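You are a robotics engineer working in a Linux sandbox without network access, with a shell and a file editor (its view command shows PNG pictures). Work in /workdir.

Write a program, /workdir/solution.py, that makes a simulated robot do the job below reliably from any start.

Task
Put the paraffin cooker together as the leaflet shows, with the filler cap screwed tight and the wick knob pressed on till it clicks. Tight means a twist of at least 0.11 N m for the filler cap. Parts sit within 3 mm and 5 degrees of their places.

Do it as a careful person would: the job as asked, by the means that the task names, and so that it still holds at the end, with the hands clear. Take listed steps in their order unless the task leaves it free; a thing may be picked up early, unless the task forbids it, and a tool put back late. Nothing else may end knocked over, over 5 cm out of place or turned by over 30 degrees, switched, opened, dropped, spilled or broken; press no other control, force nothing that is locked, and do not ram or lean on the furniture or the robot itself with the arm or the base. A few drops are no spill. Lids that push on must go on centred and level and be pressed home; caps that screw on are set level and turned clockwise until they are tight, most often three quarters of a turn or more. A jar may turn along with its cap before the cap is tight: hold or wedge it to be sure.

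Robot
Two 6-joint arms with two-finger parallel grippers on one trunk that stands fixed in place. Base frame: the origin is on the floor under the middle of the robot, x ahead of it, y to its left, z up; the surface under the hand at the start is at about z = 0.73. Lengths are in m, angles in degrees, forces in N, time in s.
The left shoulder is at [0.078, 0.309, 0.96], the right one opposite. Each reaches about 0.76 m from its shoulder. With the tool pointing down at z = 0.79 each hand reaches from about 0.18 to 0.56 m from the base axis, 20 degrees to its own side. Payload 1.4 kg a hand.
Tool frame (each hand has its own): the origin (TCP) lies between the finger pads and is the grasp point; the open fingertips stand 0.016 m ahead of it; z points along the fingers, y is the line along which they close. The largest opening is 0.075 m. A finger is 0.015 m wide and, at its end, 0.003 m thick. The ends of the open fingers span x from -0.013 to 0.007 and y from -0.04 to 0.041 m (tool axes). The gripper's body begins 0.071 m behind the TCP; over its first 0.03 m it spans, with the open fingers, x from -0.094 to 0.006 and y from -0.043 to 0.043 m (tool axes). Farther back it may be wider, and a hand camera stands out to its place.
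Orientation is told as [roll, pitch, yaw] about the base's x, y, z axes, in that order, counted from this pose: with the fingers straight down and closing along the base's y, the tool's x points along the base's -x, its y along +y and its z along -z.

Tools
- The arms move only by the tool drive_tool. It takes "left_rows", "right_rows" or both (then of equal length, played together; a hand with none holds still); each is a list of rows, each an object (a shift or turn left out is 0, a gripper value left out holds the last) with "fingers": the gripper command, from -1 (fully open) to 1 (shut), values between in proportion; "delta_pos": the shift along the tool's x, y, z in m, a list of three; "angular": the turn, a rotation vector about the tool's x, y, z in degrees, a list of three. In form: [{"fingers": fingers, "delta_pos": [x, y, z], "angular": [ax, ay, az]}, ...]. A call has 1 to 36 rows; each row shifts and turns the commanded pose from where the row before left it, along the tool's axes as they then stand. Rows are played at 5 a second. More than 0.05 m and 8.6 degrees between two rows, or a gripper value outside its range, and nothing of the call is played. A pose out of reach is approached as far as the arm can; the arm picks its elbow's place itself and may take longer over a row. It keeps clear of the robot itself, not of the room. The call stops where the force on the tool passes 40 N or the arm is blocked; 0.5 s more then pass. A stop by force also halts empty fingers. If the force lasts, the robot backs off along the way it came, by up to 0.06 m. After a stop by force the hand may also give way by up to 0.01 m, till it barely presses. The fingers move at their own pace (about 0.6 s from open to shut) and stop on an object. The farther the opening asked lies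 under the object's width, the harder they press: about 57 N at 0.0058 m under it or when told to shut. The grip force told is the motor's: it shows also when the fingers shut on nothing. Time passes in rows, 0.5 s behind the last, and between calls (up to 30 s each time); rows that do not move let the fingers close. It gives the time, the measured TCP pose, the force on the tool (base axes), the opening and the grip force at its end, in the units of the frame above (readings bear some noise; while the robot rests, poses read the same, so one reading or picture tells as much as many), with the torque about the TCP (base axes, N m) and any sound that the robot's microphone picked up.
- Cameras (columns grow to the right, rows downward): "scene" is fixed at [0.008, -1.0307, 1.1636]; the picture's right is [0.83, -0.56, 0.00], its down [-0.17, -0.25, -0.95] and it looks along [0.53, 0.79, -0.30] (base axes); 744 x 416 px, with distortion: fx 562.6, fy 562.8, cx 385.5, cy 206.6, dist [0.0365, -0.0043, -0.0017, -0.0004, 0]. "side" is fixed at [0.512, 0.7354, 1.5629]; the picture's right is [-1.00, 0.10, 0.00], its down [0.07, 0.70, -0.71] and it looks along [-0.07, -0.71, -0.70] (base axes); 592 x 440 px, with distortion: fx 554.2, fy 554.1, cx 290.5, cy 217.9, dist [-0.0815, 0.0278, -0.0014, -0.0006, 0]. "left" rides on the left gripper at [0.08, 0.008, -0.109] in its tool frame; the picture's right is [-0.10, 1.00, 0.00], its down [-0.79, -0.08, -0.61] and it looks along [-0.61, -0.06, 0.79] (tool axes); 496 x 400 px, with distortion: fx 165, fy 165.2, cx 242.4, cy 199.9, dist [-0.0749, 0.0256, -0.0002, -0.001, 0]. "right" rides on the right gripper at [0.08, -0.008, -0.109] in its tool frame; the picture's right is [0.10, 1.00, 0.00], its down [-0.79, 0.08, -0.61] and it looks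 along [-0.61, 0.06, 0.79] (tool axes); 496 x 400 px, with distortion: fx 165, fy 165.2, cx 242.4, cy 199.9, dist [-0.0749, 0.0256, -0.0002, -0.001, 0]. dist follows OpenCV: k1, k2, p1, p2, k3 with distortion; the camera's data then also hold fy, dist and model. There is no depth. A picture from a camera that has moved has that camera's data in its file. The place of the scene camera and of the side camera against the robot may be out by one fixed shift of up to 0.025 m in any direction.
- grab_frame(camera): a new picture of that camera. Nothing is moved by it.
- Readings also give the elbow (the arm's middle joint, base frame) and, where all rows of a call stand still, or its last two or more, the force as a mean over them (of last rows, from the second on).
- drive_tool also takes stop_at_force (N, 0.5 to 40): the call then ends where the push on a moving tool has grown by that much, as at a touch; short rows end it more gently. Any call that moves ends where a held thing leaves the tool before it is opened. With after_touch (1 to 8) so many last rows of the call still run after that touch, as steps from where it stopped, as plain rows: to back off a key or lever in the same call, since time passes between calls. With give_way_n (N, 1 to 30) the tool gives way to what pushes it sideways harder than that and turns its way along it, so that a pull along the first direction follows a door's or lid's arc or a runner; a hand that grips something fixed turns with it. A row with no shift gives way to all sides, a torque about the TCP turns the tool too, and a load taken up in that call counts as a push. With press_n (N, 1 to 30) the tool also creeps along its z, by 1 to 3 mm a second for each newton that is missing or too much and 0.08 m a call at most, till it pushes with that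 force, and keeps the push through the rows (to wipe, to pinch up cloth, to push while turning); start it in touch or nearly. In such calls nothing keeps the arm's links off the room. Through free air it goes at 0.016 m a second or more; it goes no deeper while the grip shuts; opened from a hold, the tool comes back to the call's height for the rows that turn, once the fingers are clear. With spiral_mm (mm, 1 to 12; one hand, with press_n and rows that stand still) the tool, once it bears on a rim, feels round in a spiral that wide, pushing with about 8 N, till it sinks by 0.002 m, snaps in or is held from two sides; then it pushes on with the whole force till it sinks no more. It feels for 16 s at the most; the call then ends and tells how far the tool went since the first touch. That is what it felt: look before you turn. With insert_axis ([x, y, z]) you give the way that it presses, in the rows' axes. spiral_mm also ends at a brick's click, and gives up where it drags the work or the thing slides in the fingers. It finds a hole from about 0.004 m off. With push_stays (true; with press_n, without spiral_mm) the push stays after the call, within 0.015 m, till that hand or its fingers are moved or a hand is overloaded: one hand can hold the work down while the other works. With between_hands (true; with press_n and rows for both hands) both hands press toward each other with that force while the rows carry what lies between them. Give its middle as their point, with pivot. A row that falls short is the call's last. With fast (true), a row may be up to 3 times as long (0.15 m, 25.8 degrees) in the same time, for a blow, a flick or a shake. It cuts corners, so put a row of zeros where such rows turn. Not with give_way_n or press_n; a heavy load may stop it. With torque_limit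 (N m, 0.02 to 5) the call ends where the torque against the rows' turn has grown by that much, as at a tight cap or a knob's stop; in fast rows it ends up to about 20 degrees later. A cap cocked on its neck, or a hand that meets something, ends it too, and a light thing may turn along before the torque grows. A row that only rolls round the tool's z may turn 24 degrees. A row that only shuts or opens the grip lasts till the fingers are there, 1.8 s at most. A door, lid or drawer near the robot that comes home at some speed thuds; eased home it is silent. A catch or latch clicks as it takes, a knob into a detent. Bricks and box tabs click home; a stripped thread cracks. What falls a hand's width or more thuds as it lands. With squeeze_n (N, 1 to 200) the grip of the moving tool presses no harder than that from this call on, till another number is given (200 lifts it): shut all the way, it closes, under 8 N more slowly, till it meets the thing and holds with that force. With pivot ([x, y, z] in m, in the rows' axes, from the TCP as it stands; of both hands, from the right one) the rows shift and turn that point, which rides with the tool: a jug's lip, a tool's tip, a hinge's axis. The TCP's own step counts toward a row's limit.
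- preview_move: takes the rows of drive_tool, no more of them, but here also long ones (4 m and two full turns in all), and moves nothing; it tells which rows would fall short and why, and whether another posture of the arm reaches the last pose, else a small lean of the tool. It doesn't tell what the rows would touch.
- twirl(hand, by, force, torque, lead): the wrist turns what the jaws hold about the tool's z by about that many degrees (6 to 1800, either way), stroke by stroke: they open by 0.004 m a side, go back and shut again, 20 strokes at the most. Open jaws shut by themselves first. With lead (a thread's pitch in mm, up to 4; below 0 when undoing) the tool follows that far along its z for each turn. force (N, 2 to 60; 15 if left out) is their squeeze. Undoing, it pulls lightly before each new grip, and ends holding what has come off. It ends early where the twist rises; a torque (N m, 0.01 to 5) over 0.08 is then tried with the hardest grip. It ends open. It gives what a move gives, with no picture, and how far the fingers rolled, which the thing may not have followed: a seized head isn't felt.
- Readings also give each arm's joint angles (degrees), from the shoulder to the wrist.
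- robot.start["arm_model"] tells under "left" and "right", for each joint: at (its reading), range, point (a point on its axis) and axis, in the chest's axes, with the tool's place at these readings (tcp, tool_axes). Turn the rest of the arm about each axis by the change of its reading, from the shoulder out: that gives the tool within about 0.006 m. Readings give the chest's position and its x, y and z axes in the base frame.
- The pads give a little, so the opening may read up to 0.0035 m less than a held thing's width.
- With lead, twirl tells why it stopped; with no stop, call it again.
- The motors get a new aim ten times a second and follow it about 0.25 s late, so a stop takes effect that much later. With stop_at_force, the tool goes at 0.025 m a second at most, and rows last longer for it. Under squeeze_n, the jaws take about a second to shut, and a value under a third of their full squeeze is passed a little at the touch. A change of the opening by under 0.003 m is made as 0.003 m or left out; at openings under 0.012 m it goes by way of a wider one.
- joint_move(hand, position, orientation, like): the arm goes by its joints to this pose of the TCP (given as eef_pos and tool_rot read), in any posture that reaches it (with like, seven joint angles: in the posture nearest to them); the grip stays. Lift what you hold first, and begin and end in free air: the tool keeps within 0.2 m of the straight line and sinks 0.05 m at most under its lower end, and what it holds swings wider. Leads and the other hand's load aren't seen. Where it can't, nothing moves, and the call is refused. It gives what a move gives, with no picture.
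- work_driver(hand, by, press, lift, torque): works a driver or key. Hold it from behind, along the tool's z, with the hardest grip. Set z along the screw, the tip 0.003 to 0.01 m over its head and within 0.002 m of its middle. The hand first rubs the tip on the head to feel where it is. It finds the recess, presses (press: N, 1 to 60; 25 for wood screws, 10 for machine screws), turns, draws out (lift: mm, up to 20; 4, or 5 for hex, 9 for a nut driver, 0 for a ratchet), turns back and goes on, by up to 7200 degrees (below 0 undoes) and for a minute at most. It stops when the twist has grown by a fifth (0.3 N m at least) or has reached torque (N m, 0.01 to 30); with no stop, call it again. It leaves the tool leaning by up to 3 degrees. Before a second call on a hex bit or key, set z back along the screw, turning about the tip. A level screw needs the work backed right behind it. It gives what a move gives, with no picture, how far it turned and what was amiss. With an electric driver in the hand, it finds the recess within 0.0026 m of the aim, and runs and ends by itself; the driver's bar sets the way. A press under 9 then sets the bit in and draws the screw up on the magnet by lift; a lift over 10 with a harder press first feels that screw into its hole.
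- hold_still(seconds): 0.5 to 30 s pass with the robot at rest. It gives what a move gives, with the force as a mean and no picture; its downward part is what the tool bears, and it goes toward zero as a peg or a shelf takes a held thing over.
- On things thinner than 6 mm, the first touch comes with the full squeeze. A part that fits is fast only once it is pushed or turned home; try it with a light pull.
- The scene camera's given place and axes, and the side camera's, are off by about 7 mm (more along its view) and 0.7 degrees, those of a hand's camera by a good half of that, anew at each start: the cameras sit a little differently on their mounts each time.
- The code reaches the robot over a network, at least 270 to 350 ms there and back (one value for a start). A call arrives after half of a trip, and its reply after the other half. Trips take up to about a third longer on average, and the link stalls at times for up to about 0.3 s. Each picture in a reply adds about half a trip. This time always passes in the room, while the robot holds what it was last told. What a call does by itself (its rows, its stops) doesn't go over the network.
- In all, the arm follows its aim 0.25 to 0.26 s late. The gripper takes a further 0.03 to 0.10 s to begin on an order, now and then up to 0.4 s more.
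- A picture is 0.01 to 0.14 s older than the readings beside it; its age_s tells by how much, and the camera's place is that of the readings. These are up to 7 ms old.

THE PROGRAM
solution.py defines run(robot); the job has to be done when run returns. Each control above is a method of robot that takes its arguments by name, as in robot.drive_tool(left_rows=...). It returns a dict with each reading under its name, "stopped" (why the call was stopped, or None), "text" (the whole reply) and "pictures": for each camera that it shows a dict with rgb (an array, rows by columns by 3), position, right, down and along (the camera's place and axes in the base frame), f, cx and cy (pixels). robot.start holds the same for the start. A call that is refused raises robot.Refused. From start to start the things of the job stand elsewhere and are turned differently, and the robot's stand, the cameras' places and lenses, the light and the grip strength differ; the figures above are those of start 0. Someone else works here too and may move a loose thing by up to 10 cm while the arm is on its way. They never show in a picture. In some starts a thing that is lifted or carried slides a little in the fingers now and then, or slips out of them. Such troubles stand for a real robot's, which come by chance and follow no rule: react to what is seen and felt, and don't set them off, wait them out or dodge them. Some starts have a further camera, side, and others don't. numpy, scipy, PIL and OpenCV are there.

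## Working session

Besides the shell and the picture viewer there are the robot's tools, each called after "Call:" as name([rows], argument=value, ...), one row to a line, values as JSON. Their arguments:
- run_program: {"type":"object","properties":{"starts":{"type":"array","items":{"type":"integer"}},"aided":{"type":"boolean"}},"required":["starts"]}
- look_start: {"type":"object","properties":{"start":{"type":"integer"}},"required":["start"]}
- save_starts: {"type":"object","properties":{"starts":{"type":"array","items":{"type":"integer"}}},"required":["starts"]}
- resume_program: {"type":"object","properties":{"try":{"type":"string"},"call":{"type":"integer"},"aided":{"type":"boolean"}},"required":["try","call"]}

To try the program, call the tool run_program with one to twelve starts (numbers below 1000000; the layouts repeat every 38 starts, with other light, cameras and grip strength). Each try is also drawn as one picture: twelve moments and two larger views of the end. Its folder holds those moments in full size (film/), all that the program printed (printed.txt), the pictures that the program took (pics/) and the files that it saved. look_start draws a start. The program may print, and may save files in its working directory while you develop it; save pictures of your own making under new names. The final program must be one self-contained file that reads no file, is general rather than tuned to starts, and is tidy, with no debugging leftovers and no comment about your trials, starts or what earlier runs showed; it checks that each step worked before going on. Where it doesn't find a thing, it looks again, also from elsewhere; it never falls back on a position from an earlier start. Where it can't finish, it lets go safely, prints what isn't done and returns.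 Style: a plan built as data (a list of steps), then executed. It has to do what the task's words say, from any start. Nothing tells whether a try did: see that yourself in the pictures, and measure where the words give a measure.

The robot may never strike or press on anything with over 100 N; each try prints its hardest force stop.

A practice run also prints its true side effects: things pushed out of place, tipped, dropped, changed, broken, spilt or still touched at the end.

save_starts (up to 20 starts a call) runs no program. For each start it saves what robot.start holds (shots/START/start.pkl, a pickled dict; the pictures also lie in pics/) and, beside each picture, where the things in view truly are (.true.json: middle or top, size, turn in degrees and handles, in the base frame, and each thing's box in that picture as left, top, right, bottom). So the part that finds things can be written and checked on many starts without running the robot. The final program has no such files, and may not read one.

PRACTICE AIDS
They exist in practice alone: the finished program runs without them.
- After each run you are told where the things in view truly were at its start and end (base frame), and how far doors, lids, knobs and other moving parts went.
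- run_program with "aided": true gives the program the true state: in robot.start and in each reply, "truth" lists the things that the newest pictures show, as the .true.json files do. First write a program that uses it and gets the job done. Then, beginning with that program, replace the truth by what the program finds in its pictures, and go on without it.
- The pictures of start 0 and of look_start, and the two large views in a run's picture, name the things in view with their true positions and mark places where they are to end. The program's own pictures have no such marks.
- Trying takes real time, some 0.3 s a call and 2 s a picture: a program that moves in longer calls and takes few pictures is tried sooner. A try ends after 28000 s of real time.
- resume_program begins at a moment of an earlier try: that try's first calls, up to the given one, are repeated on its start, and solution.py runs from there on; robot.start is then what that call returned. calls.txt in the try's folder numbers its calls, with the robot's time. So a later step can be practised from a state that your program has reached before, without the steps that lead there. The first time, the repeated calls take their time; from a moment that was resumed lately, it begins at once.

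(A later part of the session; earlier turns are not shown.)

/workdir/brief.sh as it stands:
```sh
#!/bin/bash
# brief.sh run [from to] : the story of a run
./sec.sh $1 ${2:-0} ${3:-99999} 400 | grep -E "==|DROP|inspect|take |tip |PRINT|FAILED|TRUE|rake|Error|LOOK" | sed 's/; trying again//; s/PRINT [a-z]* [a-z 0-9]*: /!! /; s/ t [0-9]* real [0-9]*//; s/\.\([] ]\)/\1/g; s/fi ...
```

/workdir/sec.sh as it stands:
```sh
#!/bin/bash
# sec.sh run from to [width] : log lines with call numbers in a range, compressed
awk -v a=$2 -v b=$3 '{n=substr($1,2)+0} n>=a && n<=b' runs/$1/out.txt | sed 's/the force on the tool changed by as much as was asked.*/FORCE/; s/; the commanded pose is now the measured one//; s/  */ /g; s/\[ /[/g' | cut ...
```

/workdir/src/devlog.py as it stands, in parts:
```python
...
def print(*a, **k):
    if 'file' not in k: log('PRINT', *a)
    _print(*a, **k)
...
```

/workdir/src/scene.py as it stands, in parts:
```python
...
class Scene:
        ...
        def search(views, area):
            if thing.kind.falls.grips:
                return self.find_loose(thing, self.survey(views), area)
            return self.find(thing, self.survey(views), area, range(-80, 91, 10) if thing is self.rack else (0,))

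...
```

View /workdir/v/a.png

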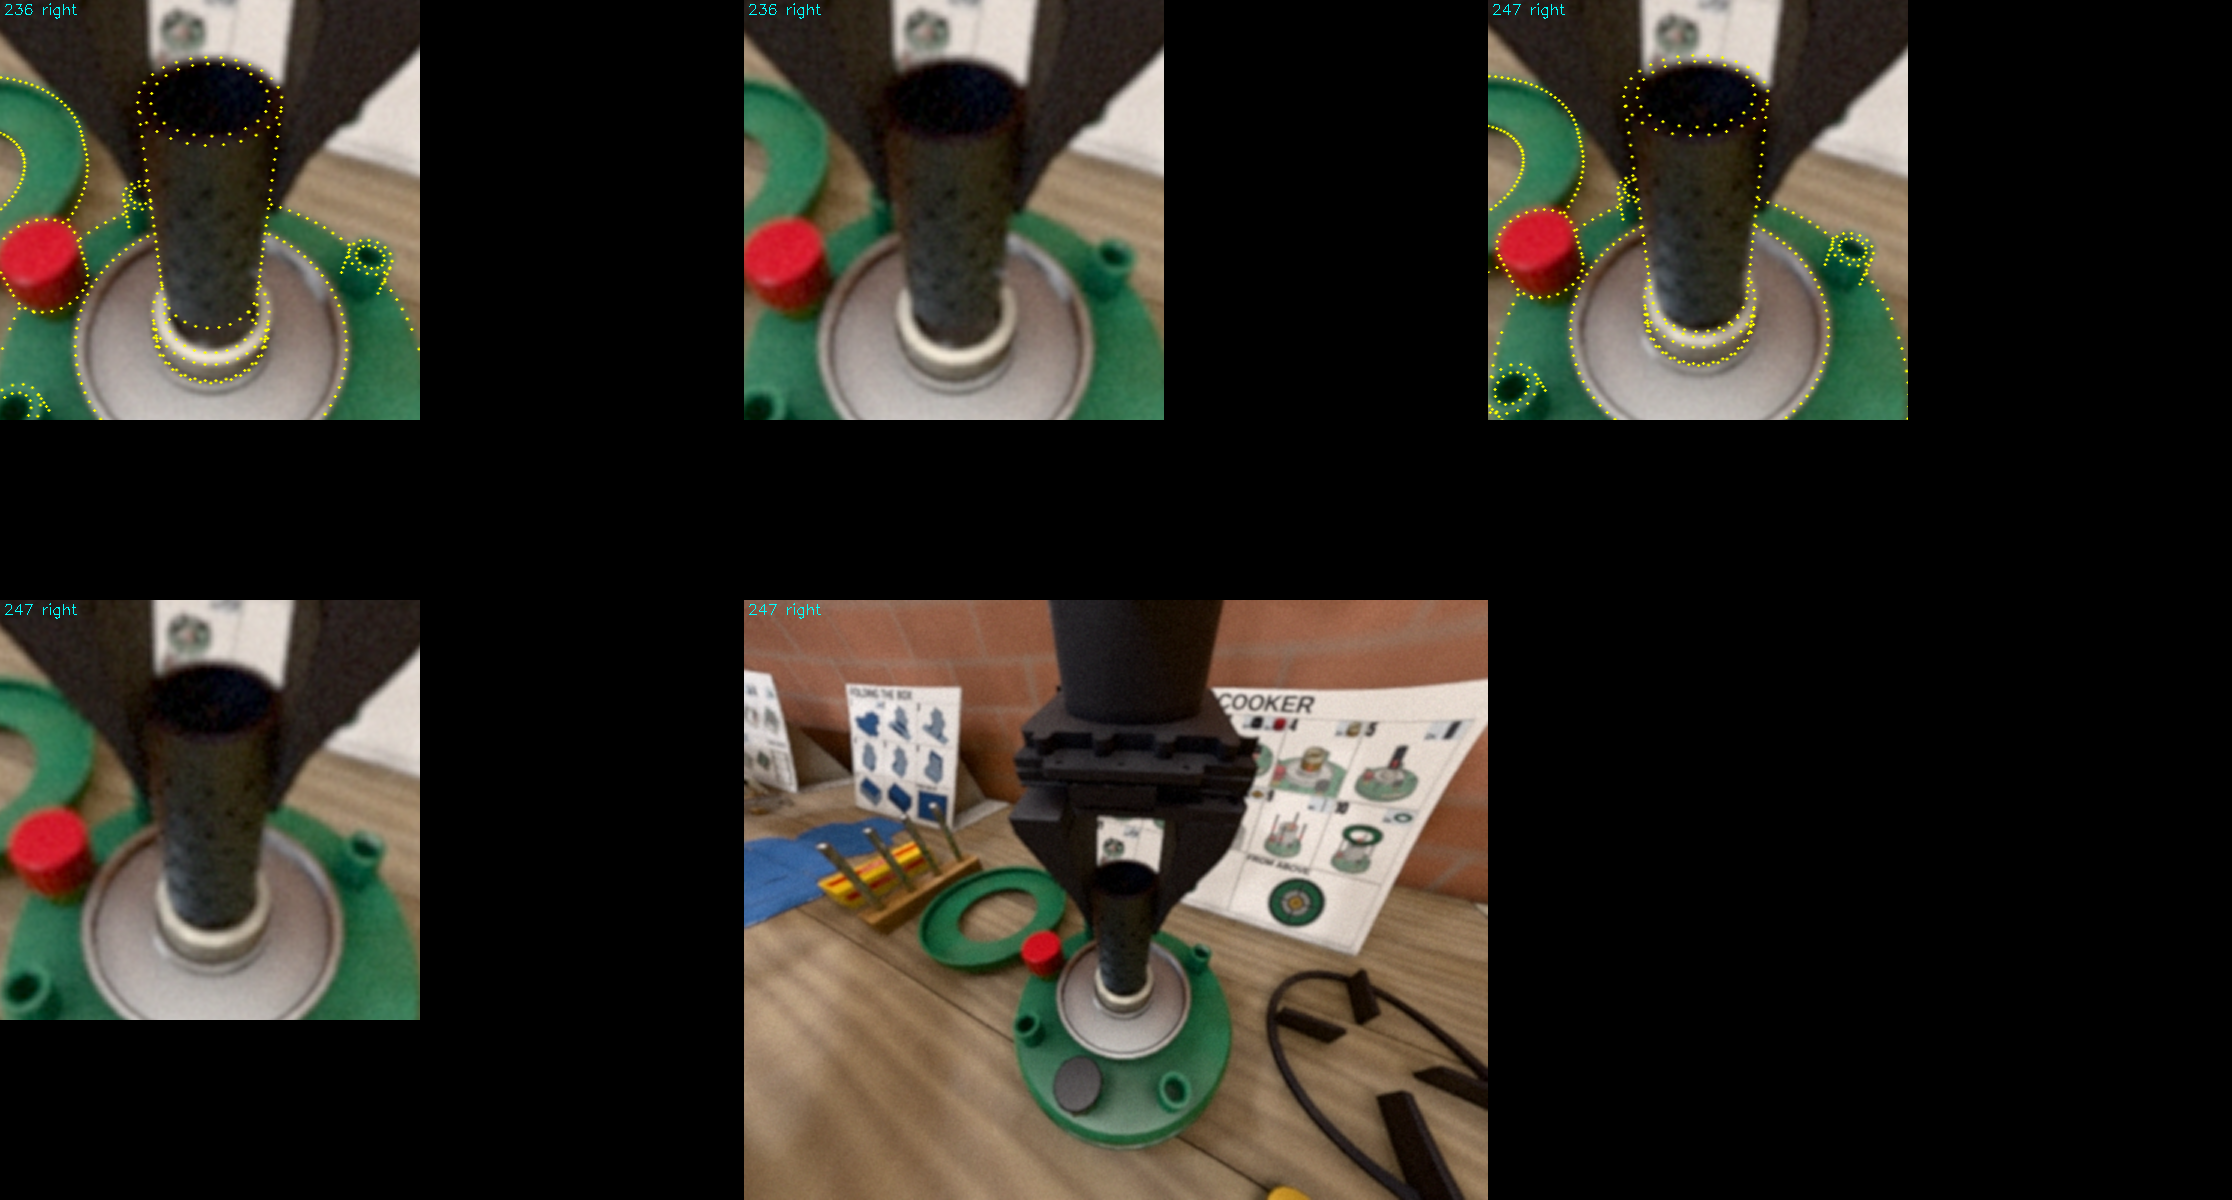

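```bash
cd /workdir && grep -l spiral *.py src*/*.py 2>/dev/null | head; grep -l -i "spiral" runs/*/calls.txt 2>/dev/null | head; cat src/motion.py
```

```text
src/x1.py
src_013b/x1.py
src_016/x1.py
src_018a/x1.py
src_019/x1.py
src_020/x1.py
src_022/x1.py
src_old/x1.py
# --------------------------------------------------------------------------- moving

class Trouble(Exception):
    """A step did not go as it should."""


class NoWay(Trouble):
    """A hand cannot get to a place, and has not moved."""


class Room:
    """What is in a hand's way: shapes with their frames, and balls that fill the other arm."""

    def __init__(self, placed, other=None):
        back = np.array([inverse(T) for T, kind in placed for _ in kind.bulk])
        bulk = np.concatenate([kind.bulk for _, kind in placed])
        self.turn, self.shift = back[:, :3, :3], (back[:, :3, 3] - bulk[:, :3])[..., None]
        self.half, self.ring = bulk[:, 3:6, None], bulk[:, 6:]
        self.other = other

    def clearance(self, balls, table=True):
        P = self.turn @ balls[:, :3].T + self.shift
        P[:, 0] = np.where(self.ring >= 0, np.hypot(P[:, 0], P[:, 1]) - self.ring, P[:, 0])
        d = np.abs(P) - self.half
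        gaps = np.sqrt((np.maximum(d, 0) ** 2).sum(1)) + np.minimum(d.max(1), 0)
        gaps = gaps.min(0)
        if table:
            gaps = np.minimum(gaps, balls[:, 2] - TABLE + 0.006 * (balls[:, 3] < 0.005))
        if self.other is not None:
            gaps = np.minimum(gaps, (cdist(balls[:, :3], self.other[:, :3]) - self.other[:, 3]).min(1) - 0.03)
        return (gaps - balls[:, 3]).min()

    def admits(self, kind, T):
        """Whether a shape with the frame T has its core outside all that is there."""
        return self.clearance(np.c_[apply(T, kind.core), np.zeros(len(kind.core))]) > 0


OWN_STAND = Room([(frame(TABLE * UP), ROBOT_STAND)])


def between(A, B, t):
    return frame(A[:3, 3] + t * (B[:3, 3] - A[:3, 3]), A[:3, :3] @ rot_of(t * vector_of(A[:3, :3].T @ B[:3, :3])))


def span(A, B):
    """The shift and the turn from one frame to another."""
    step = twist(inverse(A) @ B)
    return np.linalg.norm(step[:3]), np.linalg.norm(step[3:])


def rising(T, by):
    return T, shifted(T, by * UP)


def eased(count):
    t = np.arange(1, count + 1) / count
    return t * t * (3 - 2 * t)


class Hand(Arm):
    """An arm that can be moved. `command` is the pose that its motors are believed to aim at."""

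    def __init__(self, robot, name):
        super().__init__(name)
        self.robot, self.heard = robot, ''
        self.held = self.way = None
        self.note(robot.start)
        self.command, self.trust = self.reading, 1
        self.first_shot = Shot(self, robot.start['pictures'][name])

    def note(self, reply):
        roll, pitch, yaw = np.array(reply[self.name + '_tool_rot']) * DEG
        self.reading = frame(reply[self.name + '_eef_pos'], rot_z(yaw) @ rot_y(pitch) @ rot_x(roll) @ DOWN)
        self.opening = reply[self.name + '_opening']
        self.force = np.array(reply.get(self.name + '_mean force', reply[self.name + '_ft_force']))
        self.moment = np.array(reply[self.name + '_moment'])

    def shoot(self):
        return Shot(self, self.robot.grab_frame(camera=self.name)['pictures'][self.name])

    @property
    def lag(self):
        """How far the tool is held back from its command; about 2 N push it back by 1 mm."""
        return self.reading[:3, 3] - self.command[:3, 3]

    def bare(self, opening):
        return hand_balls(opening, self.side)

    def laden(self, opening, kind, pose):
        return np.r_[self.bare(opening), np.c_[apply(pose, kind.balls[:, :3]), kind.balls[:, 3]]]

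    @property
    def load(self):
        """Balls that fill the hand and what it holds, in the tool frame."""
        if self.held is None:
            return self.bare(self.opening)
        return self.laden(self.opening, self.held.kind, self.held.pose)

    @property
    def foot(self):
        """The frame under the held part that is to go onto a seat."""
        return self.held.world @ inverse(self.way.landing)

    def sees(self, T, point):
        """Whether a point is in the picture with the tool at T."""
        X, picture = apply(inverse(T @ self.eye), point), self.first_shot.picture
        return X[2] > 0 and picture.inside(picture.project(X), 12)

    @property
    def joints(self):
        return self.solve(self.command)[0]

    @property
    def rest_joints(self):
        """A posture out of the other arm's way."""
        return self.solve(frame(self.base + (0.2, 0.17 * self.side, 0.04), attitude(0.5 * self.side, 20 * DEG)))[0]

    def play(self, poses, opening=None, **options):
        """Commands the poses one by one; tells whether it got through them all."""
        for first in range(0, len(poses), 36):
            chain = [self.command, *poses[first:first + 36]]
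            steps = [twist(inverse(a) @ b) for a, b in zip(chain, chain[1:])]
            rows = [{'delta_pos': s[:3].tolist(), 'angular': (s[3:] / DEG).tolist()} for s in steps]
            if opening is not None:
                rows[0]['fingers'] = float(np.clip(1 - 2 * opening / WIDEST, -1, 1))
            reply = self.robot.drive_tool(**{self.name + '_rows': rows}, **options)
            self.note(reply)
            self.heard += reply['text']
            self.command = chain[-1]
            cut_short = bool(reply['stopped']) or 'out of reach' in reply['text']
            if cut_short:
                self.command, self.trust = self.reading, 0
            if self.held is not None and opening is None and not self.way.grip.holds(self.opening):
                part, self.held = self.held, None
                part.lose(fell=True)
                raise Trouble(f'the {part.name} slipped out of the fingers')
            if cut_short:
                return False
        return True

    def rest(self):
        """In free air the tool stands at its command, so the belief about that is corrected."""
        if np.linalg.norm(self.lag) > 0.003:
            self.trust = 0
        self.command = between(self.command, self.reading, 1 / (self.trust + 1))
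        self.trust = min(self.trust + 1, 5)

    def jaws(self, opening, **options):
        self.play([self.command] * 4, opening, **options)

    def slide(self, goal, step=0.012, **options):
        """Takes the command along a straight line."""
        shift, turn = span(self.command, goal)
        count = int(1.5 * max(shift / step, turn / (5 * DEG))) + 1
        return self.play([between(self.command, goal, t) for t in eased(count)], **options)

    def glide(self, T, step=0.012, **options):
        """Takes the tool along a straight line through free air, till it is truly at T."""
        goal = self.reading_for(T)
        done = self.slide(goal, step, **options)
        if done:
            self.rest()
            if span(self.reading, goal)[0] > 0.0025:
                done = self.slide(goal, step, **options)
        return done

    def lower(self, T):
        """Glides down to T with care; a stop that only the joints' friction caused is gone past."""
        for _ in range(3):
            before = self.reading[2, 3]
            if self.glide(T, stop_at_force=12):
                return self.lag[2] < 0.0025
            if self.reading[2, 3] > before - 0.001:
                break
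        return False

    def touch_down(self, T, give=0.0035):
        """Goes toward T in short steps till something holds the tool back by `give`; tells whether it got there.

        The wrist is too soft for a stop by force, which would bend it far aside.
        """
        start, goal = self.command, self.reading_for(T)
        count = int(span(start, goal)[0] / 0.0035) + 1
        return all(self.slide(between(start, goal, t), 0.003) and self.lag[2] < give
                   for t in np.arange(1, count + 1) / count)

    def press(self, forces, done):
        """Bears straight down on what the shut fingers touch, with one force after the other till `done()`.

        The wrist is far softer than the arm, so each joint is aimed off by just what that force bends it.
        """
        start, q = self.reading, self.solve(self.reading)[0]
        tips = np.array([apply(self.chain(q + self.errors[:6] + step)[0], (0, 0, 0.016))
                         for step in np.r_[np.zeros((1, 6)), 1e-5 * np.eye(6)]])
        bend = -(tips[1:, 2] - tips[0, 2]) / 1e-5 / STIFFNESS
        for force in forces:
            went = self.slide(shifted(self.chain(q + force * bend)[0], -force / 7000 * UP), 0.004)
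            if done() or not went or np.linalg.norm((self.reading - start)[:2, 3]) > 0.007:
                break
        self.slide(start, 0.008)

    def sweep(self, postures):
        """Goes through these joint readings, halting at each."""
        poses, q = [], self.joints
        for goal in postures:
            count = 2
            while True:
                leg = [self.chain(q + t * (goal - q))[0] for t in np.r_[0, eased(count)]]
                worst = max(max(shift / 0.04, turn / (8 * DEG)) for shift, turn in map(span, leg, leg[1:]))
                if worst < 1:
                    break
                count = int(count * worst) + 1
            poses, q = poses + leg[1:] + leg[-1:], goal
        done = self.play(poses[:-1])
        if done:
            self.rest()
        return done

    def raised(self, T, height):
        """A posture with the tool lifted to this height; it leans or draws back if it has to."""
        p, R = T[:3, 3], T[:3, :3]
        outward = unit((p - self.base) * [1, 1, 0])
        for back, lean in ((0, 0), (0, 10), (0.03, 0), (0.03, 10), (0.03, 20), (0.07, 20), (0.12, 30)):
            q, room = self.posture(frame(np.r_[p[:2], max(height, p[2])] - back * outward,
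                                         rot_of(np.cross(outward, UP) * lean * DEG) @ R))
            if room > 1 * DEG:
                return q
        return None

    def gap(self, room, q, load):
        """The clearance in a posture. The robot also keeps off its stand by where it reads itself to be."""
        gap, read = room.clearance(self.balls(q, load)), self.chain(q)[0]
        if read[0, 3] < 0.35:
            gap = min(gap, OWN_STAND.clearance(np.c_[apply(read, load[:, :3]), load[:, 3]], table=False) - 0.003)
        return gap

    def leeway(self, room, route, load):
        """By how much a route keeps clearer of the room than it has to."""
        ends = [self.balls(q, load) for q in (route[0], route[-1])]
        allowed = [min(self.gap(room, q, load) - 0.003, 0.02) for q in (route[0], route[-1])]
        least = np.inf
        for a, b in zip(route, route[1:]):
            count = int(np.abs(self.balls(a, load) - self.balls(b, load)).max() / 0.012) + 2
            for t in np.arange(1, count + 1) / count:
                q = a + t * (b - a)
                balls = self.balls(q, load)
                need = min(0.025, *(gap + 0.2 * np.abs(balls - end).max() for gap, end in zip(allowed, ends)))
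                least = min(least, self.gap(room, q, load) - need)
                if least < -0.012:
                    return least
        return least

    def route(self, room, start, goal, load):
        """The postures of a low way between two postures that keeps clear of the room."""
        A, B = (self.footing(self.errors) @ self.chain(q + self.errors[:6])[0] for q in (start, goal))
        home = self.posture(frame(self.base + (0.3, 0, 0.09), attitude(0, 40 * DEG)))[0]
        routes = [[]]
        for height in np.arange(min(A[2, 3], B[2, 3]) + 0.03, 1.13, 0.03):
            up, down = self.raised(A, height), self.raised(B, height)
            if up is not None and down is not None:
                routes.append([up] * bool(height > A[2, 3]) + [down] * bool(height > B[2, 3]))
        routes += [[*way[:1], home, *way[-1:]] for way in routes[::-2]]
        best, most = None, -0.012
        for way in routes:
            leeway = self.leeway(room, [start, *way, goal], load)
            if leeway > most:
                best, most = [*way, goal], leeway
            if leeway >= 0:
                break
        if best is None:
            raise NoWay(f'the {self.name} hand finds no clear way')
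        return best

    def travel(self, room, goal):
        """Goes round what is in the room to these joint readings."""
        if not self.sweep(self.route(room, self.joints, goal, self.load)):
            if span(self.reading, self.chain(goal)[0])[0] > 0.008:
                raise Trouble(f'the {self.name} hand was stopped on its way')

    def joints_for(self, T):
        q, reach = self.solve(self.reading_for(T))
        if reach < -2 * DEG:
            raise NoWay(f'the {self.name} hand does not reach that far')
        return q

    def strain(self, room, poses, load, margin=2.0):
        """How awkward these poses are; infinite if they lack `margin` in degrees to a limit or mm to the room."""
        postures = []
        for T in poses:
            postures.append(self.posture(T))
            if postures[-1][1] < margin * DEG:
                return np.inf
        reach = min(r for _, r in postures) / DEG
        gap = min(self.gap(room, q, load) for q, _ in postures) / MM
        if gap < margin:
            return np.inf
        q = postures[0][0]
        return 8 / max(reach, 0.5) + 10 / np.clip(gap, 0.5, 25) + 0.3 * q[4] ** 2 + 0.15 * q[5] ** 2
```

```bash
cd /workdir && cat > t65.py <<'E'
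import re,glob,sys
for r in sorted(glob.glob('runs/02[345]_*')):
    L=open(r+'/out.txt').read().split('\n');cur=None;o=[];lean=''
    for l in L:
        m=re.match(r'\[\d+\] == (.*?) t \d+',l)
        if m: cur=m.group(1)
        if cur=='put in inner flame tube':
            m=re.search(r'take inner flame tube (\w)\w+ lean (\S+) yaw (\S+)',l)
            if m: o.append(f'|{m.group(1)}{m.group(2)}')
            if ' rim ' in l: o.append('x')
            m=re.search(r'let_go (\[.*?\])',l)
            if m: o.append(m.group(1))
    print(r[5:],''.join(o)[:150])
E
python t65.py
```

```text
023_start1000 |r20xxx[-0.2 -1.1 72. ]
023_start1001 |r28[-0.   0.3 71.2]
023_start1002 |r48xxx[-0.  -2.6 71. ]
023_start1003 |r28[ 0.1 -0.9 72.1]
023_start1004 |r28[-1.   0.6 71.6]
023_start1005 |r28xxxxxxxxx[-129.3 -130.5   -1.3]|r28[-0.9 -1.1 72. ]
023_start1006 |r0xxxxxxxxx[-145.3  133.1    2.2]|r20xx[ 0.8 -1.2 70.9]
023_start1007 |r20|r20[-1.7  0.1 71.4]
023_start1008 |r28[ 0.3 -0.6 71.7]
023_start1009 |r35[-0.8  1.6 72.1]
023_start1010 |l28xx[ 1.5  0.8 72.3]
023_start1011 |r35x[ 0.   0.  71.2]
024_start1012 |r28x[-1.9 -0.1 71.2]
024_start1013 |r20xxxxx[ 1.9  1.2 72.4]
024_start1014 |r35[ 1.4 -0.1 70.7]
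024_start1015 |r35xxx[ 0.5  2.1 71.4]
024_start1016 |r20xx[-0.8 -0.6 73.1]
024_start1017 |r10[-1.2  0.9 72. ]
024_start1018 |r20x[ 0.7 -0.1 72.2]
024_start1019 |r42xxx[ 1.9  1.4 71.5]
024_start1020 |r20x[-1.5 -2.6 72.4]
024_start1021 |r20x[-2.6 -0.8 72.4]
024_start1022 |l35[ 0.1 -0.2 71.5]
024_start1023 |r20[ 0.3 -0.4 71.5]
025_start1024 |r0x[-3.6 -0.4 72.3]
025_start1025 |r0xxxxxxxxx[-144.5  112.3   -6. ]|r0|r31[-154.8  -27.2   87.5]|r0xxxxxxxxx[-99.  162.    2.7]|r20[ 0.1 -0.6 71.2]
025_start1026 |r28xx[-0.1  0.5 72.2]
025_start1027 |r28[ 0.4  1.2 72.1]
025_start1028 |r20[ 1.2 -1.1 72. ]
025_start1029 |r20xxx[-1.3 -1.2 72.6]
025_start1030 |r10xxxxxxxxx[-116.2  169.7    0.4]|r10xxxxxxxxx[-118.9  163.4    2. ]|r10xxxxxxxxx[-168.3  -43.3   -1.7]|r0xxxxxxxxx[-117.9  165.6    2.5]|r10xxxxxxx
025_start1031 |r20xx[-0.7 -0.9 72.5]
025_start1032 |r0[-1.2 -0.6 71.5]
025_start1033 |r48[ 0.7  1.  71.8]
025_start1034 |r20x[-0.3 -0.9 72.1]
025_start1035 |r28xx[ 0.2  0.4 72.2]
```

```bash
cd /workdir && cat src/xr.py; echo ----; grep -n -B3 -A12 spiral src/x1.py | head -50; echo ----; cat src/x7.py
```

```text
def resumed(robot, run, n, held=None):
    S = {e['n']: e for e in pickle.load(open(f'/workdir/runs/{run}/shots.pkl', 'rb')) if 'reading' in e}
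    live = robot.start; robot = Counted(robot); robot.start = pickle.load(open('/workdir/shots/0/start.pkl', 'rb'))
    job = Job(robot); H = {h.name: h for h in job.hands}; e = S[n]; CALLS[0] = n
    for h in job.hands: job.tracker.cov[h.slots, h.slots] = np.diag(np.r_[Arm.SPREAD[:22] * 0.12, Arm.SPREAD[22:]] ** 2)
    for x in S.values():
        if x['n'] <= n:
            h = H[x['hand']]; h.errors = x['errors'].copy(); h.mount = inverse(x['reading']) @ x['told']; h.seen_at = x['reading']
    r = robot._r.hold_still(seconds=0.5)
    for h in job.hands: h.note(r); h.command = h.reading
    T = {t.name: t for t in job.tracker.things}; sp = spread_of(1, .1, .05, .5)
    for name, W in e['things'].items(): job.tracker.put(T[name], None, W, sp)
    for t in job.parts:
        if t.lost or t.name == held: continue
        if t.place[2] > TABLE + 0.03: job.tracker.put(t, job.tank, inverse(job.tank.world) @ t.world, sp / 2)
        elif t.kind is LEG and t.place[2] > TABLE + 0.003: job.tracker.put(t, job.rack, inverse(job.rack.world) @ t.world, sp / 2)
    job.table = ConvexHull([W[:2, 3] for k, W in next(x for x in S.values() if len(x['things']) > 12)['things'].items() if 'leaflet' not in k and 'pack' not in k]).equations
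    if held:
        hand = H[e['hand']]; p = T[held]; job.tracker.reparent(p, hand); hand.held = p; hand.way = Way(hand, p.kind.grips[0], 0, 0)
    return job, T
def experiment(f):
    def run(robot):
        try: f(robot)
        except Exception: log(traceback.format_exc()); _print(traceback.format_exc()[-600:])
        log('END', stamp()); dump()
    return run
def joints_told(h): return np.array(h.robot.last[h.name + '_joint angles'])
----
67-                hand.slide(shifted(hand.command, -.008 * UP), .002); state(job, hand, step, 'in6')
68-                if hand.lag[2] > .003:
69-                    job.look(hand, job.tank, part); state(job, hand, step, 'blocked')
70:                    hand.play([hand.command] * 4, press_n=9, spiral_mm=4, insert_axis=(-hand.tool[2, :3]).tolist()); state(job, hand, step, 'spiral')
71-                hand.slide(shifted(hand.command, (step.seat - .012 - job.height(part)) * UP), .003, stop_at_force=10); state(job, hand, step, 'down')
72-                if step.kind is TOP: job.look(o, job.tank)
73-                if step.fasten == 'screw':
74-                    screw_test(job, hand, step, w.grip); continue
75-                if step.fasten:
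76-                    for i in range(6 if step.fasten == 'click' else 2):
77-                        hand.slide(shifted(hand.command, -.003 * UP), .002); state(job, hand, step, 'push')
78-                        if 'snap' in hand.heard: break
79-                job.tracker.loosen(job.tank, spread_of(1, 0, 0, 1)); job.tracker.loosen(part, spread_of(1, 1, 1, 1))
80-                job.look(hand, job.tank, part); state(job, hand, step, 'seen')
81-                step.seat = job.height(part)
82-                job.let_go(hand, w.grip, job.tank)
----
RNG = np.random.default_rng(); DROPS = {n: 1 for n in ['wick knob', 'filler cap', 'flame spreader', 'burner jacket', *RNG.choice(['filler strainer', 'wick carrier', 'inner flame tube', 'outer flame tube', 'leg 1'], 2, replace=False)]}
ATTEMPTS = 6; STATE['most'] = 1400
_sd = Handling.set_down
def _drop(self, hand, seat):
    p = hand.held
    if seat.base is self.tank and DROPS.get(p.name, 0) > 0:
        DROPS[p.name] -= 1
        seats = self.free_seats(p, p.place, True)[:12]; room = self.room(hand)
        for k in range(3000):
            s = seats[RNG.integers(len(seats))]; tilt = RNG.uniform(55, 125) * DEG * (1 - k / 6000)
            T = turned(s.frame(p.kind.size + RNG.uniform(0.0, 0.04)), RNG.uniform(0, 6.3)) @ frame(R=rot_y(tilt) @ rot_z(RNG.uniform(0, 6.3))) @ frame(-p.kind.middle) @ inverse(p.pose)
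            if np.isfinite(hand.strain(room, [T], hand.laden(0.075, p.kind, p.pose), 5)):
                try: self.park(self.other(hand)); self.go(hand, T)
                except NoWay: continue
                break
        log(' DROP', p.name, pose_of(p))
        hand.jaws(min(hand.opening + 0.02, WIDEST)); hand.held = None; p.lose(fell=True)
        raise Trouble('dropped on purpose')
    return _sd(self, hand, seat)
Handling.set_down = _drop
@experiment
def run(robot):
    job = Job(Counted(robot)); job.take_stock()
    for step in PLAN:
        if step.action != 'put in' or step.name in ('cooker top', 'pot stand', 'leg 4', 'leg 3', 'leg 2') or step.name == 'leg 1' and 'leg 1' not in DROPS: continue
        try: job.carry_out(step)
        except Trouble as t:
            p = next(p for p in job.parts if p.name == step.name) if any(p.name == step.name for p in job.parts) else None
            log('FAILED', step.name, t, p and true_pose(p))
            if p and p.lost: job.parts.remove(p)
            try: job.free_hands()
            except Trouble: pass
```

```bash
cd /workdir && cat src/scene.py
```

```text
# --------------------------------------------------------------------------- the scene

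# Places of the tool from which the table is seen: x, y, heading and lean (degrees).
VIEWS = {'left': [(0.27, 0.40, 15, 12), (0.42, 0.32, 40, 22), (0.35, 0.30, -55, 30), (0.50, 0.20, -30, 28),
                  (0.28, 0.18, -5, 28), (0.36, 0.05, -55, 20), (0.33, 0.00, 25, 18)],
         'right': [(0.25, -0.50, 0, 20), (0.36, -0.48, 30, 33), (0.45, -0.35, -15, 30), (0.33, -0.30, -10, 10),
                   (0.42, -0.28, 45, 15), (0.45, -0.02, 25, 25), (0.30, -0.08, -15, 18)]}
VIEW_HEIGHTS = (0.96, 1.0)
OTHER_VIEWS = [(0.06, 0.05, -20), (-0.03, -0.06, 20)]
WORKTOP = (0.13, 0.85, -0.72, 0.56)
FOUND, FAINT, SHOWN = 0.27, 0.17, 0.38
ON_TABLE, NUDGED, SLID = spread_of(4, 0.1, 0.05, 2), spread_of(4, 0.1, 0.1, 3), spread_of(3, 4, 4, 2)


class Moved(Trouble):
    """A thing has to be looked for."""


def around(place, reach):
    return place[0] - reach, place[0] + reach, place[1] - reach, place[1] + reach


class Scene:
    """What is known about the things on the table, and how more is found out."""

    def __init__(self, robot, parts):
        self.hands = [Hand(robot, 'left'), Hand(robot, 'right')]
        self.parts = parts
        self.legs = [part for part in parts if part.kind is LEG]
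        self.top = next(part for part in parts if part.kind is TOP)
        self.tank, self.rack = Thing('tank', TANK), Thing('leg rack', RACK)
        self.others = [Thing('candle pack', PACK), Thing('leaflet', LEAFLET), Thing('second leaflet', LEAFLET)]
        self.tracker = Tracker(self.hands, [self.tank, self.rack, *parts, *self.others])
        self.trusted, self.doubted, self.table = {self.rack}, [], None
        for hand in self.hands:
            self.tracker.seat_camera(hand.first_shot)

    def other(self, hand):
        return self.hands[hand is self.hands[0]]

    def placed(self, *but):
        return [(t.world, t.kind) for t in self.tracker.known() if t not in but and not isinstance(t.parent, Hand)]

    def room(self, hand, *but, parked=False, extra=()):
        """What is in this hand's way, with the other hand where it is or else parked."""
        other = self.other(hand)
        stand = hand.footing(hand.errors) @ frame(TABLE * UP)
        return Room([*self.placed(*but), *extra, (stand, ROBOT_STAND)],
                    other.balls(other.rest_joints if parked else other.joints, other.load))

    def go(self, hand, T):
        hand.travel(self.room(hand), hand.joints_for(T))

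    def park(self, hand):
        if span(hand.command, hand.chain(hand.rest_joints)[0])[0] > 0.02:
            hand.travel(self.room(hand), hand.rest_joints)

    # ----- following known things

    def shoot(self, hand):
        shot = hand.shoot()
        self.tracker.arrive(hand, shot.reading)
        return shot

    def follow(self, shot, thing, least=0.35, slack=None):
        """Takes in where a picture shows a thing, which may have shifted by about `slack`."""
        fit = self.tracker.measure(shot, thing)
        if slack is not None:
            loose = self.tracker.measure(shot, thing, slack)
            if loose.count >= 15 and loose.quality > max(fit.quality + (0.08 if fit.surprise < 5 else -0.05), 0.45):
                moved = self.rack if thing.parent is self.rack else thing
                self.tracker.loosen(moved, slack, moved.kind.middle)
                fit = loose
        fit.good = fit.count >= 15 and fit.quality > least and fit.surprise < 5
        if fit.good:
            self.tracker.accept(fit)
        return fit

    def look(self, hand, *wanted):
        """Takes a picture; the wanted things have to be about where they are thought to be."""
        shot, gone = self.shoot(hand), []
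        for thing in wanted:
            held, least = isinstance(thing.parent, Hand), 0.25 if thing.fell or thing in self.trusted else 0.35
            fit = self.follow(shot, thing, least, SLID if held else NUDGED)
            if not fit.good and fit.count >= 15 and not held:
                gone.append(thing)
        for thing in (self.tank, *self.parts):
            if thing not in wanted and not thing.lost and thing.parent is None:
                if np.linalg.norm(thing.place - shot.camera[:3, 3]) < 0.36:
                    fit = self.follow(shot, thing, 0.45)
                    if fit.count >= 25 and fit.quality < 0.2 and thing not in self.trusted:
                        gone.append(thing)
        for thing in gone:
            (self.rack if thing.parent is self.rack else thing).lose()
        if gone:
            raise Moved(f'the {gone[0].name} is not where it was')
        return shot

    def settle(self, shots, *things):
        """Fits things to many pictures, the clearest fits first; gives how many were good."""
        left = [(shot, thing) for shot in shots for thing in things]
        left = [(s, t) for s, t in left if np.linalg.norm(t.place - s.camera[:3, 3]) < 0.42 + 1.5 * t.kind.radius]
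        left.sort(key=lambda pair: np.linalg.norm(pair[1].place - pair[0].camera[:3, 3]))
        count = len(left)
        for least in (0.62, 0.55, 0.48, 0.4):
            for shot, thing in list(left):
                self.tracker.arrive(shot.arm, shot.reading)
                if self.follow(shot, thing, least).good:
                    left.remove((shot, thing))
        return count - len(left)

    # ----- finding things

    def views(self, offset=(0, 0, 0)):
        """The views that a free hand can take, shifted by x, y and a turn in degrees."""
        found = []
        for hand in self.hands:
            room = self.room(hand, parked=True)
            for x, y, yaw, lean in VIEWS[hand.name] if hand.held is None else ():
                for z in VIEW_HEIGHTS:
                    T = frame((x + offset[0], y + offset[1], z), attitude((yaw + offset[2]) * DEG, lean * DEG))
                    q, reach = hand.posture(T)
                    if reach > 0 and hand.gap(room, q, hand.load) > 0.012:
                        found.append((hand, T))
                        break
        return found

    def survey(self, views):
        shots = []
        for hand, T in views:
            self.park(self.other(hand))
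            if hand.opening < WIDEST - 0.005:
                hand.jaws(WIDEST)
            with contextlib.suppress(NoWay):
                self.go(hand, T)
                shots.append(self.shoot(hand))
        return shots

    def find_tank(self, shots):
        """Finds the two big green things, and from them how the arms and their cameras are off."""
        places = [T for _, T in likely_places([Clues(shot, []) for shot in shots], GREEN_RING, WORKTOP, 0.01)]
        first = places[0]
        second = next((T for T in places if span(first, T)[0] > 0.17), None)
        if second is None:
            return False
        self.tank.kind, before = BARE_TANK, self.tracker.state()

        def agreement(pair):
            qualities = []
            for thing, T in zip((self.tank, self.top), pair):
                self.tracker.put(thing, None, T, spread_of(12, 0.1, 0.05, 0.1))
            for thing in (self.tank, self.top):
                fits = [self.tracker.measure(shot, thing) for shot in shots]
                qualities += sorted([fit.quality for fit in fits if fit.count > 60] + [0] * 4)[-4:]
            return np.mean(qualities)

        agreement(max([(first, second), (second, first)], key=agreement))
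        good = self.settle(shots, self.tank, self.top)
        self.tank.kind = TANK
        self.find_heading(self.tank, TANK, shots, 360)
        if good > 8 and self.settle(shots, self.tank) > 3:
            return True
        self.tracker.restore(before)
        return False

    def find_heading(self, thing, kind, shots, period):
        """Turns a thing about its axis to where the pictures show its details and the parts on it."""
        clues, turns = [Clues(shot, []) for shot in shots], np.arange(-period / 2, period / 2, 2) * DEG
        shapes = [(kind, np.eye(4)), *((part.kind, part.pose) for part in self.parts
                                       if part.parent is thing and part.kind in (KNOB, CAP))]
        values = [sum(scores(clues, shape, (turned(thing.world, turn) @ pose)[None])[0] for shape, pose in shapes)
                  for turn in turns]
        self.tracker.turn(thing, turns[np.argmax(values)])
        self.tracker.loosen(thing, spread_of(0, 0, 0, 2))
        return max(values)

    def clues(self, thing, shots):
        known = [t for t in self.tracker.known() if thing not in (t, t.parent) and not isinstance(t.parent, Hand)]
        return [Clues(shot, known) for shot in shots], Room([(t.world, t.kind) for t in known])

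    def places_for(self, thing, shots, area, attitudes, least=FOUND):
        """Where the pictures seem to show a thing on the table, clear of the known things; the likeliest first."""
        kind = {RACK: FULL_RACK, TANK: TANK_BODY}.get(thing.kind, thing.kind)
        clues, room = self.clues(thing, shots)
        return [T for value, T in likely_places(clues, kind, area, np.clip(kind.radius / 8, 0.003, 0.005), attitudes)
                if value > least and room.admits(kind, T)]

    def find(self, thing, shots, area=WORKTOP, turns=(0,)):
        """Searches pictures for a thing that stands on the table."""
        least = FAINT if thing is self.tank else FOUND
        places = self.places_for(thing, shots, area, [on_table(0, 0, turn * DEG) for turn in turns], least)
        if not places:
            return False
        self.tracker.put(thing, None, places[0], ON_TABLE)
        if thing.kind in (TANK, POT_STAND):
            self.find_heading(thing, thing.kind, shots, 360 if thing is self.tank else 90)
        if thing is self.rack and self.legs[0].pose is None:
            thing.kind = FULL_RACK
            self.settle(shots, thing)
            thing.kind = RACK
            for leg, at in zip(self.legs, RACK_HOLES):
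                self.tracker.put(leg, thing, frame(np.r_[at, IN_RACK[2]] * MM), spread_of(0.4, 0.2, 0.5, 0.1))
        elif thing not in self.others and not self.settle(shots, thing) and thing is self.tank:
            thing.lose()
        return not thing.lost

    def find_loose(self, part, shots, area):
        """Searches pictures for a part that may have fallen over, and checks the likeliest places from near by."""
        attitudes = [T for tilt in part.tilts for T in part.kind.attitudes(tilt)]
        places = [T for T in self.places_for(part, shots, area, attitudes, FAINT) if not self.is_doubted(part, T)]
        for T in places[:3]:
            self.tracker.put(part, None, T, ON_TABLE)
            if self.inspect(part, shots) and not self.is_doubted(part, part.world):
                return True
            part.lose()
        return False

    def find_perched(self, part):
        """A part that was lost over a seat may stand on it or in it."""
        last = part.pose
        guesses = [frame(place, rot_z(heading(last))) for place in part.perches
                   if np.linalg.norm((place - part.place)[:2]) < part.kind.radius + 0.02]
        if guesses:
            part.perches = []
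            self.tracker.put(part, None, guesses[0], ON_TABLE)
            if not self.inspect(part, guesses=guesses):
                part.pose = last
        return not part.lost

    def doubt(self, part):
        """What was taken for a fallen part may be something else, so the part is first looked for elsewhere."""
        if part.fell:
            self.doubted.append(apply(part.world, part.kind.middle))
            part.lose()

    def is_doubted(self, part, T):
        return any(np.linalg.norm(apply(T, part.kind.middle) - place) < 0.04 for place in self.doubted)

    def close_views(self, part):
        """Up to three views of a part from near by and from different sides."""
        kind, options, views = part.kind, [], []
        middle, axis = apply(part.world, kind.middle), part.world[:3, 2]
        for hand in (hand for hand in self.hands if hand.held is None):
            room, load = self.room(hand, parked=True), hand.bare(WIDEST)
            for yaw, lean in itertools.product(np.arange(-120, 121, 30) * DEG, np.array([0, 20, 40, 60]) * DEG):
                for far in kind.size + np.array([0.05, 0.09, 0.14]):
                    T = frame(middle, attitude(yaw, lean)) @ frame(-far * UP)
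                    strain = hand.strain(room, [T], load, 6)
                    if np.isfinite(strain):
                        camera = T @ hand.eye
                        side = unit(camera[:3, 3] - middle)
                        outline = apply(inverse(camera) @ part.world, kind.balls[:, :3])
                        cost = (0.3 * strain + 15 * far + 4 * self.tracker.covered(camera, outline, part).mean()
                                - 2 * abs(side @ axis) * bool(kind.falls.rim))
                        options.append((cost, side, hand, T))
                        break
        while options and len(views) < 3:
            _, side, hand, T = min(options, key=lambda option: option[0])
            views.append((hand, T))
            options = [(cost + 3 * max(side @ other - 0.5, 0) + (by is not hand), other, by, T)
                       for cost, other, by, T in options if side @ other < 0.97]
        return sorted(views, key=lambda view: view[0].side)

    def inspect(self, part, shots=(), guesses=()):
        """Tells from near by how a part stands or lies, about where it is thought to be; or else it is lost."""
        expected = part.world
        shots = self.survey(self.close_views(part)) or shots
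        part.lose()
        (clues, room), before = self.clues(part, shots), self.tracker.state()
        verdicts = [(*self.weigh(part, T, clues, before), T[:3, 2] @ expected[:3, 2])
                    for T in guesses or self.guesses(part, clues, room)]
        value, state, _ = max(verdicts, key=lambda verdict: verdict[0] + 0.01 * verdict[2], default=(0, before, 0))
        self.tracker.restore(state if value > SHOWN else before)
        return value > SHOWN

    @staticmethod
    def guesses(part, clues, room):
        """The likeliest frame for each way in which a part may rest on the table near its last place."""
        kind, area, guesses = part.kind, around(apply(part.world, part.kind.middle), 0.039), []
        for tilt in part.tilts:
            for _, T in likely_places(clues, kind, area, 0.002, kind.attitudes(tilt))[:1]:
                guesses.append(T)
                if np.sin(tilt) > 0.9 and not kind.falls.reversible:
                    guesses.append(on_table(*apply(T, kind.middle)[:2], heading(T) + np.pi) @ kind.resting(tilt))
        return [T for T in guesses if room.admits(kind, T)]

    def weigh(self, part, T, clues, before):
        """How well pictures show a part near the frame T, and the tracker's state with it there."""
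        kind, shots = part.kind, [c.shot for c in clues]
        self.tracker.restore(before)
        self.tracker.put(part, None, T, np.zeros(6))
        self.tracker.loosen(part, spread_of(max(3, kind.radius / MM / 12), 0.5, 1, 6), kind.middle)
        self.settle(shots, part)
        fits = [self.tracker.measure(shot, part) for shot in shots]
        edges = sum(fit.quality * fit.count for fit in fits) / (sum(fit.count for fit in fits) + 25)
        marks = np.concatenate([c.marks_seen(kind, part.world) for c in clues])
        contrast, facing = np.transpose([c.rim_seen(kind, part.world) for c in clues])
        rim = np.clip(facing @ (contrast - 0.2) / (facing.sum() + 0.2), -0.1, 0.15)
        value = edges + 0.4 * (marks - 0.5).sum() / (len(marks) + 5) + rim - 0.04 * (T[2, 2] < -0.9)
        return value, self.tracker.state()

    def look_for(self, thing):
        """Looks for a thing where it was last and near there, then all over the table from other places."""
        def search(views, area):
            if thing.kind.falls.grips:
                return self.find_loose(thing, self.survey(views), area)
            return self.find(thing, self.survey(views), area, range(-80, 91, 10) if thing is self.rack else (0,))

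        if thing.pose is not None:
            if self.find_perched(thing):
                return
            last = np.r_[thing.place[:2], TABLE]

            def clearness(view):
                X = apply(inverse(view[1] @ view[0].eye), last + np.array(ring(0.08, 0, 0, 8))[:, :3])
                return (~view[0].first_shot.blocked(X) / (X * X).sum(1)).sum()

            views = sorted(self.views(), key=clearness)[-3:]
            if search(sorted(views, key=lambda view: view[0].side), around(last, 0.16)):
                if np.linalg.norm((thing.place - last)[:2]) < 0.005:
                    self.trusted.add(thing)
                return
        if not any(search(self.views(offset), WORKTOP) for offset in OTHER_VIEWS):
            self.doubted.clear()
            raise Trouble(f'the {thing.name} is not to be found')

    def take_stock(self):
        """Finds everything on the table."""
        shots = []
        for offset in [(0, 0, 0), *OTHER_VIEWS]:
            shots += self.survey(self.views(offset))
            if self.find_tank(shots):
                break
        else:
            raise Trouble('the tank is not to be found')
        pack, *leaflets = self.others
        for leaflet in leaflets:
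            self.find(leaflet, shots, (0.5, 1.0, -0.4, 1.0))
        loose = [part for part in self.parts if part.kind not in (TOP, LEG)]
        for thing in [self.rack, pack, *sorted(loose, key=lambda part: -part.kind.radius)]:
            self.find(thing, shots)
        self.find_lost()
        self.table = ConvexHull([thing.place[:2] for thing in (self.tank, *self.parts)]).equations

    def find_lost(self):
        for thing in (self.tank, self.rack, *self.parts):
            if thing.lost:
                self.look_for(thing)
```

```bash
cd /workdir && ./brief.sh 025_start1034 300 1100 150 | head -80
```

```text
[317] == put in outer tube
[317] take outer tube right lean 28 yaw 30 cost 2.0
[344] == put in jacket
[344] take jacket right lean 28 yaw 0 cost 3.1
[355] !! the jacket slipped out of the fingers
[355] LOOK FOR jacket
[369] inspect jacket True 0.31/1 0.60/90 [389 -444 49] t90 h146 None
[369] !! the jacket is out of reach
[369] LOOK FOR jacket
[381] inspect jacket False 0.17/0 0.25/90 [288 -445 50] t90 h90 None
[387] inspect jacket False 0.31/0 0.30/90 [428 -360 50] t90 h75 None
[394] inspect jacket False 0.21/1 0.20/90 [503 -550 50] t90 h-0 None
[430] inspect jacket False 0.28/1 0.28/91 [510 525 50] t90 h-0 None
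[436] inspect jacket False 0.29/0 0.29/87 [545 525 50] t90 h-0 None
[442] inspect jacket False 0.35/3 [460 365 50] t90 h-0 None
[476] inspect jacket True 0.36/2 0.39/90 [504 402 50] t90 h0 None
[476] !! the jacket is out of reach
[476] LOOK FOR jacket
[488] inspect jacket False 0.31/0 0.32/90 [482 361 50] t90 h-0 None
[494] inspect jacket False 0.28/1 0.28/90 [532 536 50] t90 h75 None
[500] inspect jacket False 0.30/0 0.31/90 [507 526 50] t90 h-0 None
[534] inspect jacket False 0.29/0 0.37/90 [510 525 50] t90 h-0 None
[540] inspect jacket False 0.28/0 0.26/87 [545 525 50] t90 h-0 None
[546] inspect jacket False 0.31/0 0.28/90 [520 480 50] t90 h15 None
[581] inspect jacket True 0.39/2 0.43/90 [506 376 50] t90 h-2 None
[587] inspect jacket False 0.30/1 [495 160 50] t90 h45 None
[593] inspect jacket True 0.37/1 0.39/91 [469 363 50] t91 h-0 None
[593] rake jacket [422 363.7 780.9] to [282 363.7 780.9] leg 3 lean 38
[593] take leg 3 left lean 28 yaw 0 cost 1.9
[725] !! the leg 3 does not go into its place
[839] tip jacket [278 361.9 780.1] tilt 91 to 20 at [340 -210 0]
[839] tip jacket [278 361.9 780.1] tilt 91 to 90 at [340 330 0]
[839] take jacket left lean -19 yaw 0 cost 7.2
[845] !! the jacket is not where it was
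[845] LOOK FOR jacket
[858] inspect jacket False 0.26/0 0.25/90 [507 521 50] t90 h90 None
[864] inspect jacket False 0.29/0 0.31/92 [512 501 50] t90 h75 None
[870] inspect jacket False 0.36/2 0.36/91 [462 366 50] t90 h90 None
[904] inspect jacket True 0.31/1 0.61/90 [389 -445 49] t90 h146 None
[904] !! the jacket is out of reach
[904] LOOK FOR jacket
[916] inspect jacket False 0.16/0 0.25/90 [287 -446 50] t90 h90 None
[922] inspect jacket False 0.28/0 0.25/87 [427 -361 50] t90 h75 None
[929] inspect jacket False 0.24/1 0.18/90 [497 -551 50] t90 h-0 None
[964] inspect jacket False 0.30/1 0.29/89 [510 525 50] t90 h-0 None
[970] inspect jacket False 0.35/1 0.37/90 [460 360 50] t90 h-0 None
[976] inspect jacket False 0.28/0 0.31/87 [545 525 50] t90 h-0 None
[1011] inspect jacket True 0.38/2 0.40/88 [519 396 50] t88 h90 None
[1011] tip jacket [518.6 349.1 778.9] tilt 88 to 20 at [340 150 0]
[1011] tip jacket [518.6 349.1 778.9] tilt 88 to 90 at [340 330 0]
[1011] take jacket left lean -29 yaw 0 cost 4.9
[1020] !! the fingers missed the jacket
[1020] LOOK FOR jacket
[1033] inspect jacket False 0.31/0 0.35/90 [484 210 50] t90 h45 None
[1039] inspect jacket False [674 560 50] t90 h30 None
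[1045] inspect jacket False 0.30/0 0.29/90 [509 530 50] t90 h-0 None
[1079] inspect jacket False 0.28/1 0.30/90 [510 525 50] t90 h-0 None
[1085] inspect jacket False 0.28/0 0.32/87 [545 525 50] t90 h-0 None
[1091] inspect jacket True 0.35/1 0.39/90 [480 359 50] t90 h0 None
[1091] PRINT Stopped: the jacket is out of reach Not done: put in jacket, put in spreader, put in leg 1, put in leg 2, put in leg 3, put in leg 4, put
```

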